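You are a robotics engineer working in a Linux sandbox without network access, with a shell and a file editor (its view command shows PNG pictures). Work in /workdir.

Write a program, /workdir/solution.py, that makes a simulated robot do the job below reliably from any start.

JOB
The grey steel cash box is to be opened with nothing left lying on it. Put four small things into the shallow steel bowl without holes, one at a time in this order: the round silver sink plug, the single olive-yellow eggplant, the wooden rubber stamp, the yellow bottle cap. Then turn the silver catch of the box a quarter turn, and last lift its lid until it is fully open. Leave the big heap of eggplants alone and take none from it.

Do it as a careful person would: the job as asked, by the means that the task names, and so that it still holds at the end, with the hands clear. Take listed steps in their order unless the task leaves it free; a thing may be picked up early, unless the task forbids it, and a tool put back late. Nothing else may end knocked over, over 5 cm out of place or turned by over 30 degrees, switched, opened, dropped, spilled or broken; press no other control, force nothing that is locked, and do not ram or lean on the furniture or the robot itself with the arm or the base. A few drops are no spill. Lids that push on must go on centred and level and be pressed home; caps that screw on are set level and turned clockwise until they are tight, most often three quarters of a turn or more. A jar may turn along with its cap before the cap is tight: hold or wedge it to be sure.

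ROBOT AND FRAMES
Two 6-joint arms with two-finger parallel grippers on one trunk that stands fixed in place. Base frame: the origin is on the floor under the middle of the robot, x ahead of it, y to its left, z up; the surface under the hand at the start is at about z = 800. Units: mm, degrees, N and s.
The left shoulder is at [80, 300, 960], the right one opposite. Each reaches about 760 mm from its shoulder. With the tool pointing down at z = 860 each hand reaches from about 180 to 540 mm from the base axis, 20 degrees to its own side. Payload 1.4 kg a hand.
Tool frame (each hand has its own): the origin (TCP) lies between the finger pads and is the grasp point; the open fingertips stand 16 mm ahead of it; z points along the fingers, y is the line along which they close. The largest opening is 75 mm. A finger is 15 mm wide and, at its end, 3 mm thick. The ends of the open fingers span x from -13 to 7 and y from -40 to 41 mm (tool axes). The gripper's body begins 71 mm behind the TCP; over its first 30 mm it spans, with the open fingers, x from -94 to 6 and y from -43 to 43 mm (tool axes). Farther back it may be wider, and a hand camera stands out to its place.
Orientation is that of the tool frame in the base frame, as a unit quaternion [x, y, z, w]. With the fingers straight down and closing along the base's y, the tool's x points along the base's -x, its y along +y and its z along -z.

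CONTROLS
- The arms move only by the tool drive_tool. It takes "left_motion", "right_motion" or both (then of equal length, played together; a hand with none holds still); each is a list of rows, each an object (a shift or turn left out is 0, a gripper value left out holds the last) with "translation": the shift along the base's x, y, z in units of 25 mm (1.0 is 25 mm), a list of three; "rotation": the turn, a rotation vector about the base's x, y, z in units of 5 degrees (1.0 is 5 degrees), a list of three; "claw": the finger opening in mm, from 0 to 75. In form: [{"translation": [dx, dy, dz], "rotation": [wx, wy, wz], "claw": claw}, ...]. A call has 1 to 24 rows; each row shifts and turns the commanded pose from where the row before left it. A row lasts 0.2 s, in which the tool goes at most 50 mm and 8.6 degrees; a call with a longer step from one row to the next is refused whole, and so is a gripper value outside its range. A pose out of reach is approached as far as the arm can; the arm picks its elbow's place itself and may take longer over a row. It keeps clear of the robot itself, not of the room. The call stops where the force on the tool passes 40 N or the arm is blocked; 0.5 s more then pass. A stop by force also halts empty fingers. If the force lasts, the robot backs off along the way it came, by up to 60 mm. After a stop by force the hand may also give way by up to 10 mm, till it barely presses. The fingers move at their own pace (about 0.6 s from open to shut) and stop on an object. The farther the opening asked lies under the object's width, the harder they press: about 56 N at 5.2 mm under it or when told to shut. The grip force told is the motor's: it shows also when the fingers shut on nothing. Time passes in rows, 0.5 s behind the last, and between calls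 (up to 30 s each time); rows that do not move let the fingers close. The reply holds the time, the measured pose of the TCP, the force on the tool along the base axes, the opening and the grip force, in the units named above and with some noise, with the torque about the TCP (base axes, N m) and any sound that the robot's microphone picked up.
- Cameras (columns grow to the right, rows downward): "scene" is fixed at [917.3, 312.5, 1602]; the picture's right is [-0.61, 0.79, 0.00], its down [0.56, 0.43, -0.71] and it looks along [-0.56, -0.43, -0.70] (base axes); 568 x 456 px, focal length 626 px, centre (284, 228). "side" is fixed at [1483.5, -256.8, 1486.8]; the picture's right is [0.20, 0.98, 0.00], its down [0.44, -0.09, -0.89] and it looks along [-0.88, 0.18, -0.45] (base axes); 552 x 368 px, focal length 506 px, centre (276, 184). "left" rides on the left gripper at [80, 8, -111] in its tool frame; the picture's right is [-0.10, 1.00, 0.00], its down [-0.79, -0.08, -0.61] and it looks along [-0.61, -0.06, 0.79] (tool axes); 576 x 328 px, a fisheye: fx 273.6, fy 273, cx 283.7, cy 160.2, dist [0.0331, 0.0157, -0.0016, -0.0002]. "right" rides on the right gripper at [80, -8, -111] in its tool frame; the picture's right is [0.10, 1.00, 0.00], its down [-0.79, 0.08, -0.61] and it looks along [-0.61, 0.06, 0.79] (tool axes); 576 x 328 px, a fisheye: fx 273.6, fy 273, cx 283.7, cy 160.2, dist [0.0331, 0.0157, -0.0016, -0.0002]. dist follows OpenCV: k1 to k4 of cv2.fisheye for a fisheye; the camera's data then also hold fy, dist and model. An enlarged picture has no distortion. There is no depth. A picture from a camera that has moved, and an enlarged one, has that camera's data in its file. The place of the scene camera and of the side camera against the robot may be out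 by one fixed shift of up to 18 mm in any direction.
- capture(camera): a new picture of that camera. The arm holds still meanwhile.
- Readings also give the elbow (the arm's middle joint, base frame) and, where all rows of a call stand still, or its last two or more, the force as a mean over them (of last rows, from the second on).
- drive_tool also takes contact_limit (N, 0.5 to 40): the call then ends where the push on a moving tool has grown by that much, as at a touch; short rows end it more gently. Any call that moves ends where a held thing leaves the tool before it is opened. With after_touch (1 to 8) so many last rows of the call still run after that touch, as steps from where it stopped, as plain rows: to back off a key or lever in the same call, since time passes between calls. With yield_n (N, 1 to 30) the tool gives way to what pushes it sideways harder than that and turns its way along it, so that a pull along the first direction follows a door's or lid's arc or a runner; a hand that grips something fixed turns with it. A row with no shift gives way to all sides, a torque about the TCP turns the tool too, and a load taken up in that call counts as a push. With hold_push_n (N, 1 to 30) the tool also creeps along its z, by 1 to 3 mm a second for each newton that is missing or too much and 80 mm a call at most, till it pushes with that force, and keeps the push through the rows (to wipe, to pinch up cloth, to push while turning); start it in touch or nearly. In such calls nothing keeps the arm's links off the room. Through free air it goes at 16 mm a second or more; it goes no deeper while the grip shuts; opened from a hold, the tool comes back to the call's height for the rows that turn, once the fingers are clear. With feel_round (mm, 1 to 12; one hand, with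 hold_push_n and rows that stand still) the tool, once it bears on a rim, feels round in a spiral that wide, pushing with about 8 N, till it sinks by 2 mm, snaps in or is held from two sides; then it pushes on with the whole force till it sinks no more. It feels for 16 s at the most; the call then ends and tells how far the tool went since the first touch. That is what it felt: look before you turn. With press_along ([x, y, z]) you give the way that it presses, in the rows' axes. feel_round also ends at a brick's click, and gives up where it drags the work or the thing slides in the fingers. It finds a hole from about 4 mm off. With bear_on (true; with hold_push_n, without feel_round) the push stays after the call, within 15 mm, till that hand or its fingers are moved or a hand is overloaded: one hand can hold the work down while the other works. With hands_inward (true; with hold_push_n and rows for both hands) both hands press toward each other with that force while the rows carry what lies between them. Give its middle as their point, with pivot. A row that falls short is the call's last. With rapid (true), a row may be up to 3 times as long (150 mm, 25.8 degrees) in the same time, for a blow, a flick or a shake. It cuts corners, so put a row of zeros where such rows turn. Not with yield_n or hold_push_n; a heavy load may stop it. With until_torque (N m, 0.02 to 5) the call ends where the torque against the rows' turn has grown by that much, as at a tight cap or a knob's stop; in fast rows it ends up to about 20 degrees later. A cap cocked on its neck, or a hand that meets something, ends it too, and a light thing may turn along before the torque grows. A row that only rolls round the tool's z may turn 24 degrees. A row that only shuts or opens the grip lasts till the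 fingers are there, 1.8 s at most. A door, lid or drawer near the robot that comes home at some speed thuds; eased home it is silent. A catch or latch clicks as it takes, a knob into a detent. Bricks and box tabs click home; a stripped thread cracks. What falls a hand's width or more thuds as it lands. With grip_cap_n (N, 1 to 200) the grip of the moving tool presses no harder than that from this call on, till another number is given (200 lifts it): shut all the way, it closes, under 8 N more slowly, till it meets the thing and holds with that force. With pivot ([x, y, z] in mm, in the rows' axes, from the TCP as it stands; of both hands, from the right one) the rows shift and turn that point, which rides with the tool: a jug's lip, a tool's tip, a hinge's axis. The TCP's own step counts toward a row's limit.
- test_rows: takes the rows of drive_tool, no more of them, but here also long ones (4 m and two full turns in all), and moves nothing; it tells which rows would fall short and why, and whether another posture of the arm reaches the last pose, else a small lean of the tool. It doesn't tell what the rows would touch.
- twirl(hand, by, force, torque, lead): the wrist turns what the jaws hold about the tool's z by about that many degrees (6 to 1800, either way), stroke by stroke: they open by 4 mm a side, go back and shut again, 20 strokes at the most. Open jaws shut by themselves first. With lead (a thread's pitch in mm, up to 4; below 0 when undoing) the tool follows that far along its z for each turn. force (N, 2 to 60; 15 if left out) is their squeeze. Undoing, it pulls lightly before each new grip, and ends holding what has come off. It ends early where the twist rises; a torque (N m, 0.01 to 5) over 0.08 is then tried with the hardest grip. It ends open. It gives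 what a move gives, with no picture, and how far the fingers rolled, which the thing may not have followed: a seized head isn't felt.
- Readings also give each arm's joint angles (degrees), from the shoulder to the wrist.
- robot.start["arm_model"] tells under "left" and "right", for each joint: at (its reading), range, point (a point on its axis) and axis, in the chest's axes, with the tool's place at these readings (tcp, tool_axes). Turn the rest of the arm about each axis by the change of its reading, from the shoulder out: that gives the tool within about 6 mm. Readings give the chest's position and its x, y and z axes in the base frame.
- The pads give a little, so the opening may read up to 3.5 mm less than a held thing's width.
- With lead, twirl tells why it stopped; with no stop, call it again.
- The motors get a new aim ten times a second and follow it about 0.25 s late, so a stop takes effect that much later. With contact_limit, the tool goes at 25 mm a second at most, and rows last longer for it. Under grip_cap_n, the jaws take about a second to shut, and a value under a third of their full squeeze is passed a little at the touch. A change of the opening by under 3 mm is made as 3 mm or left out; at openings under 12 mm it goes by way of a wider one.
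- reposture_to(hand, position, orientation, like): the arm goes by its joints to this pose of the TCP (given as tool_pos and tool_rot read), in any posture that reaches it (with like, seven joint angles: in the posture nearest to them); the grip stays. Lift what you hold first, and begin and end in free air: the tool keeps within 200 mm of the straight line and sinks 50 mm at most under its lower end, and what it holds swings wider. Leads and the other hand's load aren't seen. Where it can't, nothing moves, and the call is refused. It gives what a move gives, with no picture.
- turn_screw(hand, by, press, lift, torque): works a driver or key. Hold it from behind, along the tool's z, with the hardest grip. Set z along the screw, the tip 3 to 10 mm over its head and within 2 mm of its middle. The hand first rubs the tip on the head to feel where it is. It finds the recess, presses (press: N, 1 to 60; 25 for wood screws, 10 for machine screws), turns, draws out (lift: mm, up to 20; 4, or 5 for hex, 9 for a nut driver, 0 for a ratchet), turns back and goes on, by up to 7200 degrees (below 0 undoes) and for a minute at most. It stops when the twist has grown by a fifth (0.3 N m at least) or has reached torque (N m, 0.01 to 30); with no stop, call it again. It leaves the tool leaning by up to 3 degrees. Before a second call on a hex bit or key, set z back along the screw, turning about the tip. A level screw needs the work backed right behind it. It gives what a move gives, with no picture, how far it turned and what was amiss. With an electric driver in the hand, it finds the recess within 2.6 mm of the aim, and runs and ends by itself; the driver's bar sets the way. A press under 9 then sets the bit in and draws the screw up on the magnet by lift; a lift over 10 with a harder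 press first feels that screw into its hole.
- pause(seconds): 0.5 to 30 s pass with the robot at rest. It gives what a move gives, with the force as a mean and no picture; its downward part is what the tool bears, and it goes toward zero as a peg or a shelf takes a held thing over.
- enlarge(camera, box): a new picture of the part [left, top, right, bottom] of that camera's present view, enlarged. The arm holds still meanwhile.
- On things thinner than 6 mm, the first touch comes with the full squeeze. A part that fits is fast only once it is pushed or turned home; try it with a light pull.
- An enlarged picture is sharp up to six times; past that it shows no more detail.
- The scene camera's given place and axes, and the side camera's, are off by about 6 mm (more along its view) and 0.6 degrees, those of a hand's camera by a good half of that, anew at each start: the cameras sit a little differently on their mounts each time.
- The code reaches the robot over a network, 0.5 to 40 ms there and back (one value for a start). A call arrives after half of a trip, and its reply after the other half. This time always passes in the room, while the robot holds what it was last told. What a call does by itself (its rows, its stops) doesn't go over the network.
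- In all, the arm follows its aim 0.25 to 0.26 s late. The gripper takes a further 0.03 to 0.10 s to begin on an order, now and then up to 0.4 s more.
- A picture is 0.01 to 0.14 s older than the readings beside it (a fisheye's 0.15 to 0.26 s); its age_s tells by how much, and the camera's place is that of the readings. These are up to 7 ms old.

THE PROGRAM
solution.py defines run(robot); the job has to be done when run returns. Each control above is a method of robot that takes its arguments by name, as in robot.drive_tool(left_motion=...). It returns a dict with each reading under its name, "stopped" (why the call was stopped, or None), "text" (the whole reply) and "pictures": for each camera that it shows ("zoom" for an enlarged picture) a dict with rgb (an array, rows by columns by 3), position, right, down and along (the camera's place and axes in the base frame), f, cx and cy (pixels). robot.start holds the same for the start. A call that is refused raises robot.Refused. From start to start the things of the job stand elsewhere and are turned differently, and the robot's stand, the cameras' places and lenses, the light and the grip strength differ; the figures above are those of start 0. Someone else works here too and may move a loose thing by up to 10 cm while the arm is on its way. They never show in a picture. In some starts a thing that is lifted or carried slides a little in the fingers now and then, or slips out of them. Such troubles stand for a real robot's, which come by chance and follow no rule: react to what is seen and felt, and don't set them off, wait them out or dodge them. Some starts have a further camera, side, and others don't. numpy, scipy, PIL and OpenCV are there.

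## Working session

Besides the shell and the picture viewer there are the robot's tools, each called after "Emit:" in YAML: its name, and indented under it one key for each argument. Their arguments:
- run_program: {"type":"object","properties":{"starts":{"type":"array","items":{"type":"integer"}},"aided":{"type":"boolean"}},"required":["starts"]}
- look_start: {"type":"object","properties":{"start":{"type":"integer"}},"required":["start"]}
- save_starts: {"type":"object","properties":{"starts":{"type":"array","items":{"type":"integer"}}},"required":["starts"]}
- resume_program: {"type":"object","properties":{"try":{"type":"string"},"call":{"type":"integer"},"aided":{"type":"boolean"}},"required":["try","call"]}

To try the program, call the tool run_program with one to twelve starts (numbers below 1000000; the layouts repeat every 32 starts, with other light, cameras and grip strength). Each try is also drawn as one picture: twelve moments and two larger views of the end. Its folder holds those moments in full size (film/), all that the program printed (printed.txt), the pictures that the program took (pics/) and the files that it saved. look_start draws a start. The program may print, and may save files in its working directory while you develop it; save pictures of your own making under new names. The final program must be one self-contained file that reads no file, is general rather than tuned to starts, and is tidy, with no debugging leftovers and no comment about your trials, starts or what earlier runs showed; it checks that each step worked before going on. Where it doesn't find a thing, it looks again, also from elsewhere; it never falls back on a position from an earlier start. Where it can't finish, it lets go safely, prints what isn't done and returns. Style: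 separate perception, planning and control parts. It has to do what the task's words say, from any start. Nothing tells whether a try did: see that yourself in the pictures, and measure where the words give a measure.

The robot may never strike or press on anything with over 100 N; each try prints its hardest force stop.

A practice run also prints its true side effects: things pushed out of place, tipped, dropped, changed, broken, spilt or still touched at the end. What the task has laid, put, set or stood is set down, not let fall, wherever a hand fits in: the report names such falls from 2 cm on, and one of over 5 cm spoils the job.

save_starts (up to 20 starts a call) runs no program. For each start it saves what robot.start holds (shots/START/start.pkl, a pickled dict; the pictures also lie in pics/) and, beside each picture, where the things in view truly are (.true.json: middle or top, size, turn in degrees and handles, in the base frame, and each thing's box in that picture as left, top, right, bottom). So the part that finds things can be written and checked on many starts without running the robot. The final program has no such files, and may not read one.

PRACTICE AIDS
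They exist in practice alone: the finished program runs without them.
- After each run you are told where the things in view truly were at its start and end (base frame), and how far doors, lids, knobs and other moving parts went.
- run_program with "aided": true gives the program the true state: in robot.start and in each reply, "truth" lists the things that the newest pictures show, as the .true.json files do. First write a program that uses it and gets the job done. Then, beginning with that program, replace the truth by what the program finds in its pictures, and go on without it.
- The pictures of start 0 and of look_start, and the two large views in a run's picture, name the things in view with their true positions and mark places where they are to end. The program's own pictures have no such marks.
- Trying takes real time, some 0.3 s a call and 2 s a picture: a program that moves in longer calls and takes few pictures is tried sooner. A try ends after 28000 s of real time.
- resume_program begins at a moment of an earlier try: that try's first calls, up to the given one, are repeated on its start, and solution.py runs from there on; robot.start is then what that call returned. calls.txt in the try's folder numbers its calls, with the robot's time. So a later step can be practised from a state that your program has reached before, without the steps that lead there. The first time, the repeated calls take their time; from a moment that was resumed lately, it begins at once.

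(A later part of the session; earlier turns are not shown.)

Emit:
run_program:
  starts: [2012,2013,2014,2015,2016,2017,2018,2019,2020,2021,2022,2023]
  aided: false

```text
start 2012: the program ran to its end; ended at 353 s after 182 calls; force stops 0; side effects: none; picture: runs/020_start2012/film.png
truly, at the start (base frame, mm): plug middle [447.0, -18.0, 880.0], turned -90.0 degrees; scale bowl middle [472.0, -258.0, 822.0], turned -171.0 degrees; eggplant middle [437.0, 96.0, 894.0], turned -121.0 degrees; rubber stamp middle [505.0, 52.0, 906.0], turned -120.0 degrees; lid middle [392.0, 46.0, 873.0], turned -90.0 degrees; cash box catch middle [457.0, -68.0, 873.0], turned to 0.0 degrees (shut 0.0, open 90.0); cash box lid middle [439.0, 28.0, 865.0], turned to -0.0 degrees (shut 0.0, open 100.0); cash box middle [437.0, 24.0, 834.0], turned -120.0 degrees; weathered board middle [798.0, -477.0, 808.0], turned -95.0 degrees
truly, at the end (base frame, mm): plug middle [461.0, -228.0, 819.0], turned -104.0 degrees; scale bowl middle [472.0, -258.0, 822.0], turned -171.0 degrees; eggplant middle [510.0, -251.0, 831.0], turned -167.0 degrees; rubber stamp middle [479.0, -295.0, 843.0], turned -172.0 degrees; lid middle [429.0, -282.0, 810.0], turned -152.0 degrees; cash box catch middle [448.0, -70.0, 873.0], turned to 90.0 degrees (shut 0.0, open 90.0); cash box lid middle [487.0, 110.0, 940.0], turned to 100.0 degrees (shut 0.0, open 100.0); dotted cloth middle [581.0, -752.0, 837.0], its own corners [[446.0, -622.0, 801.0], [461.0, -867.0, 801.0], [708.0, -887.0, 801.0], [708.0, -610.0, 801.0]], 55% lying open
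truly, parts that move: cash box catch turns from 0 (shut) to 90 (open) degrees: 0 at the start, 0 to 90 on the way, 90 at the end; cash box lid turns from 0 (shut) to 100 (open) degrees: -0 at the start, -0 to 100 on the way, 100 at the end
The job is done.

start 2013: the program ran to its end; ended at 361 s after 183 calls; force stops 0; side effects: none; picture: runs/020_start2013/film.png
truly, at the start (base frame, mm): plug middle [447.0, -18.0, 880.0], turned -90.0 degrees; scale bowl middle [572.0, -239.0, 822.0], turned -113.0 degrees; eggplant middle [437.0, 96.0, 894.0], turned -121.0 degrees; rubber stamp middle [505.0, 52.0, 906.0], turned -120.0 degrees; lid middle [392.0, 46.0, 873.0], turned -90.0 degrees; cash box catch middle [457.0, -68.0, 873.0], turned to 0.0 degrees (shut 0.0, open 90.0); cash box lid middle [439.0, 28.0, 865.0], turned to -0.0 degrees (shut 0.0, open 100.0); cash box middle [437.0, 24.0, 834.0], turned -120.0 degrees; weathered board middle [798.0, -477.0, 808.0], turned -95.0 degrees
truly, at the end (base frame, mm): plug middle [566.0, -214.0, 817.0], turned -123.0 degrees; scale bowl middle [572.0, -239.0, 822.0], turned -113.0 degrees; eggplant middle [618.0, -236.0, 831.0], turned -161.0 degrees; rubber stamp middle [577.0, -270.0, 843.0], turned -172.0 degrees; lid middle [523.0, -251.0, 812.0], turned -151.0 degrees; cash box catch middle [449.0, -71.0, 873.0], turned to 90.0 degrees (shut 0.0, open 90.0); cash box lid middle [487.0, 109.0, 940.0], turned to 100.0 degrees (shut 0.0, open 100.0); dotted cloth middle [581.0, -752.0, 837.0], its own corners [[446.0, -622.0, 801.0], [461.0, -867.0, 801.0], [708.0, -887.0, 801.0], [708.0, -610.0, 801.0]], 55% lying open
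truly, parts that move: cash box catch turns from 0 (shut) to 90 (open) degrees: 0 at the start, 0 to 90 on the way, 90 at the end; cash box lid turns from 0 (shut) to 100 (open) degrees: -0 at the start, -0 to 100 on the way, 100 at the end
The job is done.

start 2014: the program ran to its end; ended at 368 s after 188 calls; force stops 0; side effects: none; picture: runs/020_start2014/film.png
truly, at the start (base frame, mm): plug middle [497.0, 32.0, 880.0], turned -90.0 degrees; scale bowl middle [590.0, -216.0, 822.0], turned 12.0 degrees; eggplant middle [487.0, 146.0, 894.0], turned -121.0 degrees; rubber stamp middle [555.0, 102.0, 906.0], turned -120.0 degrees; lid middle [442.0, 96.0, 873.0], turned -90.0 degrees; cash box catch middle [507.0, -18.0, 873.0], turned to 0.0 degrees (shut 0.0, open 90.0); cash box lid middle [489.0, 78.0, 865.0], turned to -0.0 degrees (shut 0.0, open 100.0); cash box middle [487.0, 74.0, 834.0], turned -120.0 degrees
truly, at the end (base frame, mm): plug middle [579.0, -191.0, 817.0], turned -103.0 degrees; scale bowl middle [590.0, -216.0, 822.0], turned 12.0 degrees; eggplant middle [631.0, -215.0, 829.0], turned -174.0 degrees; rubber stamp middle [594.0, -251.0, 843.0], turned -170.0 degrees; lid middle [537.0, -227.0, 813.0], turned -127.0 degrees; cash box catch middle [496.0, -19.0, 873.0], turned to 90.0 degrees (shut 0.0, open 90.0); cash box lid middle [537.0, 160.0, 940.0], turned to 100.0 degrees (shut 0.0, open 100.0); dotted cloth middle [631.0, -702.0, 837.0], its own corners [[496.0, -572.0, 801.0], [511.0, -817.0, 801.0], [758.0, -837.0, 801.0], [758.0, -560.0, 801.0]], 55% lying open
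truly, parts that move: cash box catch turns from 0 (shut) to 90 (open) degrees: 0 at the start, 0 to 90 on the way, 90 at the end; cash box lid turns from 0 (shut) to 100 (open) degrees: -0 at the start, -0 to 100 on the way, 100 at the end
The job is done.

start 2015: the program ran to its end; ended at 361 s after 186 calls; force stops 0; side effects: none; picture: runs/020_start2015/film.png
truly, at the start (base frame, mm): plug middle [447.0, -18.0, 880.0], turned -90.0 degrees; scale bowl middle [484.0, -230.0, 822.0], turned 100.0 degrees; eggplant middle [437.0, 96.0, 894.0], turned -121.0 degrees; rubber stamp middle [505.0, 52.0, 906.0], turned -120.0 degrees; lid middle [392.0, 46.0, 873.0], turned -90.0 degrees; cash box catch middle [457.0, -68.0, 873.0], turned to 0.0 degrees (shut 0.0, open 90.0); cash box lid middle [439.0, 28.0, 865.0], turned to -0.0 degrees (shut 0.0, open 100.0); cash box middle [437.0, 24.0, 834.0], turned -120.0 degrees; weathered board middle [798.0, -477.0, 808.0], turned -95.0 degrees
truly, at the end (base frame, mm): plug middle [470.0, -208.0, 817.0], turned -101.0 degrees; scale bowl middle [483.0, -232.0, 822.0], turned 101.0 degrees; eggplant middle [532.0, -243.0, 824.0], turned 162.0 degrees; rubber stamp middle [497.0, -270.0, 843.0], turned -167.0 degrees; lid middle [437.0, -256.0, 812.0], turned -126.0 degrees; cash box catch middle [447.0, -71.0, 873.0], turned to 90.0 degrees (shut 0.0, open 90.0); cash box lid middle [486.0, 109.0, 940.0], turned to 100.0 degrees (shut 0.0, open 100.0); dotted cloth middle [581.0, -752.0, 837.0], its own corners [[446.0, -622.0, 801.0], [461.0, -867.0, 801.0], [708.0, -887.0, 801.0], [708.0, -610.0, 801.0]], 55% lying open
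truly, parts that move: cash box catch turns from 0 (shut) to 90 (open) degrees: 0 at the start, 0 to 90 on the way, 90 at the end; cash box lid turns from 0 (shut) to 100 (open) degrees: -0 at the start, -0 to 100 on the way, 100 at the end
The job is done.

start 2016: the program ran to its end; ended at 342 s after 178 calls; force stops 0; side effects: none; picture: runs/020_start2016/film.png
truly, at the start (base frame, mm): plug middle [447.0, 32.0, 880.0], turned -90.0 degrees; scale bowl middle [503.0, -208.0, 822.0], turned -152.0 degrees; eggplant middle [437.0, 146.0, 894.0], turned -121.0 degrees; rubber stamp middle [505.0, 102.0, 906.0], turned -120.0 degrees; lid middle [392.0, 96.0, 873.0], turned -90.0 degrees; cash box catch middle [457.0, -18.0, 873.0], turned to 0.0 degrees (shut 0.0, open 90.0); cash box lid middle [439.0, 78.0, 865.0], turned to -0.0 degrees (shut 0.0, open 100.0); cash box middle [437.0, 74.0, 834.0], turned -120.0 degrees; weathered board middle [798.0, -427.0, 808.0], turned -95.0 degrees; dotted cloth middle [581.0, -702.0, 837.0], its own corners [[446.0, -572.0, 801.0], [461.0, -817.0, 801.0], [708.0, -837.0, 801.0], [708.0, -560.0, 801.0]], 55% lying open
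truly, at the end (base frame, mm): plug middle [490.0, -184.0, 817.0], turned -104.0 degrees; scale bowl middle [503.0, -211.0, 822.0], turned -152.0 degrees; eggplant middle [540.0, -198.0, 831.0], turned -160.0 degrees; rubber stamp middle [521.0, -242.0, 843.0], turned -151.0 degrees; lid middle [457.0, -234.0, 812.0], turned -127.0 degrees; cash box catch middle [447.0, -20.0, 873.0], turned to 90.0 degrees (shut 0.0, open 90.0); cash box lid middle [487.0, 160.0, 940.0], turned to 100.0 degrees (shut 0.0, open 100.0); dotted cloth middle [581.0, -702.0, 837.0], its own corners [[446.0, -572.0, 801.0], [461.0, -817.0, 801.0], [708.0, -837.0, 801.0], [708.0, -560.0, 801.0]], 55% lying open
truly, parts that move: cash box catch turns from 0 (shut) to 90 (open) degrees: 0 at the start, 0 to 90 on the way, 90 at the end; cash box lid turns from 0 (shut) to 100 (open) degrees: -0 at the start, -0 to 100 on the way, 100 at the end
The job is done.

start 2017: the program ran to its end; ended at 351 s after 183 calls; force stops 0; side effects: none; picture: runs/020_start2017/film.png
truly, at the start (base frame, mm): plug middle [461.0, -22.0, 880.0], turned -1.0 degrees; scale bowl middle [575.0, -255.0, 822.0], turned -145.0 degrees; eggplant middle [487.0, 96.0, 894.0], turned -121.0 degrees; rubber stamp middle [555.0, 52.0, 906.0], turned -120.0 degrees; lid middle [442.0, 46.0, 873.0], turned -90.0 degrees; cash box catch middle [507.0, -68.0, 873.0], turned to 0.0 degrees (shut 0.0, open 90.0); cash box lid middle [489.0, 28.0, 865.0], turned to -0.0 degrees (shut 0.0, open 100.0); cash box middle [487.0, 24.0, 834.0], turned -120.0 degrees
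truly, at the end (base frame, mm): plug middle [561.0, -227.0, 819.0], turned -30.0 degrees; scale bowl middle [574.0, -256.0, 822.0], turned -144.0 degrees; eggplant middle [636.0, -264.0, 824.0], turned -143.0 degrees; rubber stamp middle [585.0, -286.0, 843.0], turned -149.0 degrees; lid middle [528.0, -279.0, 813.0], turned -127.0 degrees; cash box catch middle [497.0, -71.0, 873.0], turned to 90.0 degrees (shut 0.0, open 90.0); cash box lid middle [536.0, 109.0, 940.0], turned to 100.0 degrees (shut 0.0, open 100.0)
truly, parts that move: cash box catch turns from 0 (shut) to 90 (open) degrees: 0 at the start, 0 to 90 on the way, 90 at the end; cash box lid turns from 0 (shut) to 100 (open) degrees: -0 at the start, -0 to 100 on the way, 100 at the end
The job is done.

start 2018: the program ran to its end; ended at 371 s after 191 calls; force stops 0; side effects: none; picture: runs/020_start2018/film.png
truly, at the start (base frame, mm): plug middle [497.0, 32.0, 880.0], turned -90.0 degrees; scale bowl middle [565.0, -188.0, 822.0], turned 8.0 degrees; eggplant middle [487.0, 146.0, 894.0], turned -121.0 degrees; rubber stamp middle [555.0, 102.0, 906.0], turned -120.0 degrees; lid middle [442.0, 96.0, 873.0], turned -90.0 degrees; cash box catch middle [507.0, -18.0, 873.0], turned to 0.0 degrees (shut 0.0, open 90.0); cash box lid middle [489.0, 78.0, 865.0], turned to -0.0 degrees (shut 0.0, open 100.0); cash box middle [487.0, 74.0, 834.0], turned -120.0 degrees
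truly, at the end (base frame, mm): plug middle [552.0, -165.0, 817.0], turned -99.0 degrees; scale bowl middle [565.0, -188.0, 822.0], turned 8.0 degrees; eggplant middle [626.0, -200.0, 823.0], turned -143.0 degrees; rubber stamp middle [577.0, -221.0, 843.0], turned -146.0 degrees; lid middle [518.0, -212.0, 813.0], turned -122.0 degrees; cash box catch middle [496.0, -18.0, 873.0], turned to 90.0 degrees (shut 0.0, open 90.0); cash box lid middle [537.0, 161.0, 940.0], turned to 100.0 degrees (shut 0.0, open 100.0); dotted cloth middle [631.0, -702.0, 837.0], its own corners [[496.0, -572.0, 801.0], [511.0, -817.0, 801.0], [758.0, -837.0, 801.0], [758.0, -560.0, 801.0]], 55% lying open
truly, parts that move: cash box catch turns from 0 (shut) to 90 (open) degrees: 0 at the start, 0 to 90 on the way, 90 at the end; cash box lid turns from 0 (shut) to 100 (open) degrees: -0 at the start, -0 to 100 on the way, 100 at the end
The job is done.

start 2019: the program ran to its end; ended at 353 s after 180 calls; force stops 0; side effects: none; picture: runs/020_start2019/film.png
truly, at the start (base frame, mm): plug middle [497.0, -18.0, 880.0], turned -90.0 degrees; scale bowl middle [520.0, -232.0, 822.0], turned -89.0 degrees; eggplant middle [487.0, 96.0, 894.0], turned -121.0 degrees; rubber stamp middle [555.0, 52.0, 906.0], turned -120.0 degrees; lid middle [442.0, 46.0, 873.0], turned -90.0 degrees; cash box catch middle [507.0, -68.0, 873.0], turned to 0.0 degrees (shut 0.0, open 90.0); cash box lid middle [489.0, 28.0, 865.0], turned to -0.0 degrees (shut 0.0, open 100.0); cash box middle [487.0, 24.0, 834.0], turned -120.0 degrees
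truly, at the end (base frame, mm): plug middle [507.0, -207.0, 817.0], turned -100.0 degrees; scale bowl middle [520.0, -232.0, 822.0], turned -89.0 degrees; eggplant middle [558.0, -223.0, 831.0], turned -155.0 degrees; rubber stamp middle [522.0, -270.0, 843.0], turned -166.0 degrees; lid middle [476.0, -252.0, 810.0], turned -144.0 degrees; cash box catch middle [497.0, -71.0, 873.0], turned to 90.0 degrees (shut 0.0, open 90.0); cash box lid middle [536.0, 109.0, 940.0], turned to 100.0 degrees (shut 0.0, open 100.0)
truly, parts that move: cash box catch turns from 0 (shut) to 90 (open) degrees: 0 at the start, 0 to 90 on the way, 90 at the end; cash box lid turns from 0 (shut) to 100 (open) degrees: -0 at the start, -0 to 100 on the way, 100 at the end
The job is done.

start 2020: the program ran to its end; ended at 346 s after 174 calls; force stops 0; side effects: none; picture: runs/020_start2020/film.png
truly, at the start (base frame, mm): plug middle [447.0, 32.0, 880.0], turned -90.0 degrees; scale bowl middle [542.0, -191.0, 822.0], turned 11.0 degrees; eggplant middle [437.0, 146.0, 894.0], turned -121.0 degrees; rubber stamp middle [505.0, 102.0, 906.0], turned -120.0 degrees; lid middle [392.0, 96.0, 873.0], turned -90.0 degrees; cash box catch middle [457.0, -18.0, 873.0], turned to 0.0 degrees (shut 0.0, open 90.0); cash box lid middle [439.0, 78.0, 865.0], turned to -0.0 degrees (shut 0.0, open 100.0); cash box middle [437.0, 74.0, 834.0], turned -120.0 degrees; weathered board middle [798.0, -427.0, 808.0], turned -95.0 degrees; dotted cloth middle [581.0, -702.0, 837.0], its own corners [[446.0, -572.0, 801.0], [461.0, -817.0, 801.0], [708.0, -837.0, 801.0], [708.0, -560.0, 801.0]], 55% lying open
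truly, at the end (base frame, mm): plug middle [529.0, -166.0, 817.0], turned -102.0 degrees; scale bowl middle [541.0, -192.0, 822.0], turned 11.0 degrees; eggplant middle [581.0, -184.0, 831.0], turned -158.0 degrees; rubber stamp middle [551.0, -228.0, 843.0], turned -170.0 degrees; lid middle [495.0, -215.0, 813.0], turned -127.0 degrees; cash box catch middle [446.0, -20.0, 873.0], turned to 90.0 degrees (shut 0.0, open 90.0); cash box lid middle [487.0, 160.0, 940.0], turned to 100.0 degrees (shut 0.0, open 100.0); dotted cloth middle [581.0, -702.0, 837.0], its own corners [[446.0, -572.0, 801.0], [461.0, -817.0, 801.0], [708.0, -837.0, 801.0], [708.0, -560.0, 801.0]], 55% lying open
truly, parts that move: cash box catch turns from 0 (shut) to 90 (open) degrees: 0 at the start, 0 to 90 on the way, 90 at the end; cash box lid turns from 0 (shut) to 100 (open) degrees: -0 at the start, -0 to 100 on the way, 100 at the end
The job is done.

start 2021: the program ran to its end; ended at 377 s after 197 calls; force stops 0; side effects: none; picture: runs/020_start2021/film.png
truly, at the start (base frame, mm): plug middle [497.0, 32.0, 880.0], turned -90.0 degrees; scale bowl middle [589.0, -222.0, 822.0], turned -175.0 degrees; eggplant middle [487.0, 146.0, 894.0], turned -121.0 degrees; rubber stamp middle [555.0, 102.0, 906.0], turned -120.0 degrees; lid middle [442.0, 96.0, 873.0], turned -90.0 degrees; cash box catch middle [507.0, -18.0, 873.0], turned to 0.0 degrees (shut 0.0, open 90.0); cash box lid middle [489.0, 78.0, 865.0], turned to -0.0 degrees (shut 0.0, open 100.0); cash box middle [487.0, 74.0, 834.0], turned -120.0 degrees
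truly, at the end (base frame, mm): plug middle [577.0, -199.0, 817.0], turned -135.0 degrees; scale bowl middle [588.0, -222.0, 822.0], turned -175.0 degrees; eggplant middle [633.0, -215.0, 831.0], turned -159.0 degrees; rubber stamp middle [596.0, -259.0, 843.0], turned -170.0 degrees; lid middle [542.0, -245.0, 813.0], turned -126.0 degrees; cash box catch middle [498.0, -21.0, 873.0], turned to 90.0 degrees (shut 0.0, open 90.0); cash box lid middle [537.0, 159.0, 940.0], turned to 100.0 degrees (shut 0.0, open 100.0); dotted cloth middle [631.0, -702.0, 837.0], its own corners [[496.0, -572.0, 801.0], [511.0, -817.0, 801.0], [758.0, -837.0, 801.0], [758.0, -560.0, 801.0]], 55% lying open
truly, parts that move: cash box catch turns from 0 (shut) to 90 (open) degrees: 0 at the start, 0 to 90 on the way, 90 at the end; cash box lid turns from 0 (shut) to 100 (open) degrees: -0 at the start, -0 to 100 on the way, 100 at the end
The job is done.

start 2022: the program ran to its end; ended at 369 s after 187 calls; force stops 0; side effects: none; picture: runs/020_start2022/film.png
truly, at the start (base frame, mm): plug middle [497.0, 32.0, 880.0], turned -90.0 degrees; scale bowl middle [621.0, -222.0, 822.0], turned 15.0 degrees; eggplant middle [487.0, 146.0, 894.0], turned -121.0 degrees; rubber stamp middle [555.0, 102.0, 906.0], turned -120.0 degrees; lid middle [442.0, 96.0, 873.0], turned -90.0 degrees; cash box catch middle [507.0, -18.0, 873.0], turned to 0.0 degrees (shut 0.0, open 90.0); cash box lid middle [489.0, 78.0, 865.0], turned to -0.0 degrees (shut 0.0, open 100.0); cash box middle [487.0, 74.0, 834.0], turned -120.0 degrees
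truly, at the end (base frame, mm): plug middle [617.0, -196.0, 817.0], turned -137.0 degrees; scale bowl middle [621.0, -222.0, 822.0], turned 15.0 degrees; eggplant middle [661.0, -224.0, 831.0], turned -179.0 degrees; rubber stamp middle [630.0, -263.0, 843.0], turned -170.0 degrees; lid middle [573.0, -233.0, 810.0], turned -109.0 degrees; cash box catch middle [497.0, -21.0, 873.0], turned to 90.0 degrees (shut 0.0, open 90.0); cash box lid middle [536.0, 159.0, 940.0], turned to 100.0 degrees (shut 0.0, open 100.0); dotted cloth middle [631.0, -702.0, 837.0], its own corners [[496.0, -572.0, 801.0], [511.0, -817.0, 801.0], [758.0, -837.0, 801.0], [758.0, -560.0, 801.0]], 55% lying open
truly, parts that move: cash box catch turns from 0 (shut) to 90 (open) degrees: 0 at the start, 0 to 90 on the way, 90 at the end; cash box lid turns from 0 (shut) to 100 (open) degrees: -0 at the start, -0 to 100 on the way, 100 at the end
The job is done.

start 2023: the program ran to its end; ended at 348 s after 177 calls; force stops 0; side effects: none; picture: runs/020_start2023/film.png
truly, at the start (base frame, mm): plug middle [397.0, -18.0, 880.0], turned -90.0 degrees; scale bowl middle [453.0, -220.0, 822.0], turned -85.0 degrees; eggplant middle [387.0, 96.0, 894.0], turned -121.0 degrees; rubber stamp middle [455.0, 52.0, 906.0], turned -120.0 degrees; lid middle [342.0, 46.0, 873.0], turned -90.0 degrees; cash box catch middle [407.0, -68.0, 873.0], turned to 0.0 degrees (shut 0.0, open 90.0); cash box lid middle [389.0, 28.0, 865.0], turned to -0.0 degrees (shut 0.0, open 100.0); cash box middle [387.0, 24.0, 834.0], turned -120.0 degrees; weathered board middle [748.0, -477.0, 808.0], turned -95.0 degrees; clear bag middle [808.0, 189.0, 854.0], its own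 corners [[663.0, 210.0, 856.0], [692.0, 102.0, 857.0], [951.0, 168.0, 854.0], [922.0, 273.0, 838.0]], 99% lying open; clear bag middle [810.0, 150.0, 860.0], its own corners [[705.0, 242.0, 854.0], [668.0, 144.0, 858.0], [919.0, 61.0, 864.0], [948.0, 167.0, 861.0]], 95% lying open; cardboard box middle [816.0, 153.0, 868.0], turned -90.0 degrees
truly, at the end (base frame, mm): plug middle [441.0, -197.0, 817.0], turned -108.0 degrees; scale bowl middle [453.0, -221.0, 822.0], turned -84.0 degrees; eggplant middle [516.0, -222.0, 825.0], turned -151.0 degrees; rubber stamp middle [471.0, -251.0, 843.0], turned -169.0 degrees; lid middle [406.0, -247.0, 813.0], turned -131.0 degrees; cash box catch middle [397.0, -70.0, 873.0], turned to 90.0 degrees (shut 0.0, open 90.0); cash box lid middle [437.0, 110.0, 940.0], turned to 100.0 degrees (shut 0.0, open 100.0); dotted cloth middle [531.0, -752.0, 837.0], its own corners [[396.0, -622.0, 801.0], [411.0, -867.0, 801.0], [658.0, -887.0, 801.0], [658.0, -610.0, 801.0]], 55% lying open
truly, parts that move: cash box catch turns from 0 (shut) to 90 (open) degrees: 0 at the start, 0 to 90 on the way, 90 at the end; cash box lid turns from 0 (shut) to 100 (open) degrees: -0 at the start, -0 to 100 on the way, 100 at the end
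The job is done.
```

```bash
cd /workdir; cmp solution.py runs/020_start2012/solution.py && echo same; ls -d runs/020*; cat runs/020_start20*/printed.txt | sort | uniq -c
```

```text
same
runs/020_start2012
runs/020_start2013
runs/020_start2014
runs/020_start2015
runs/020_start2016
runs/020_start2017
runs/020_start2018
runs/020_start2019
runs/020_start2020
runs/020_start2021
runs/020_start2022
runs/020_start2023
     12 The job is done.
```

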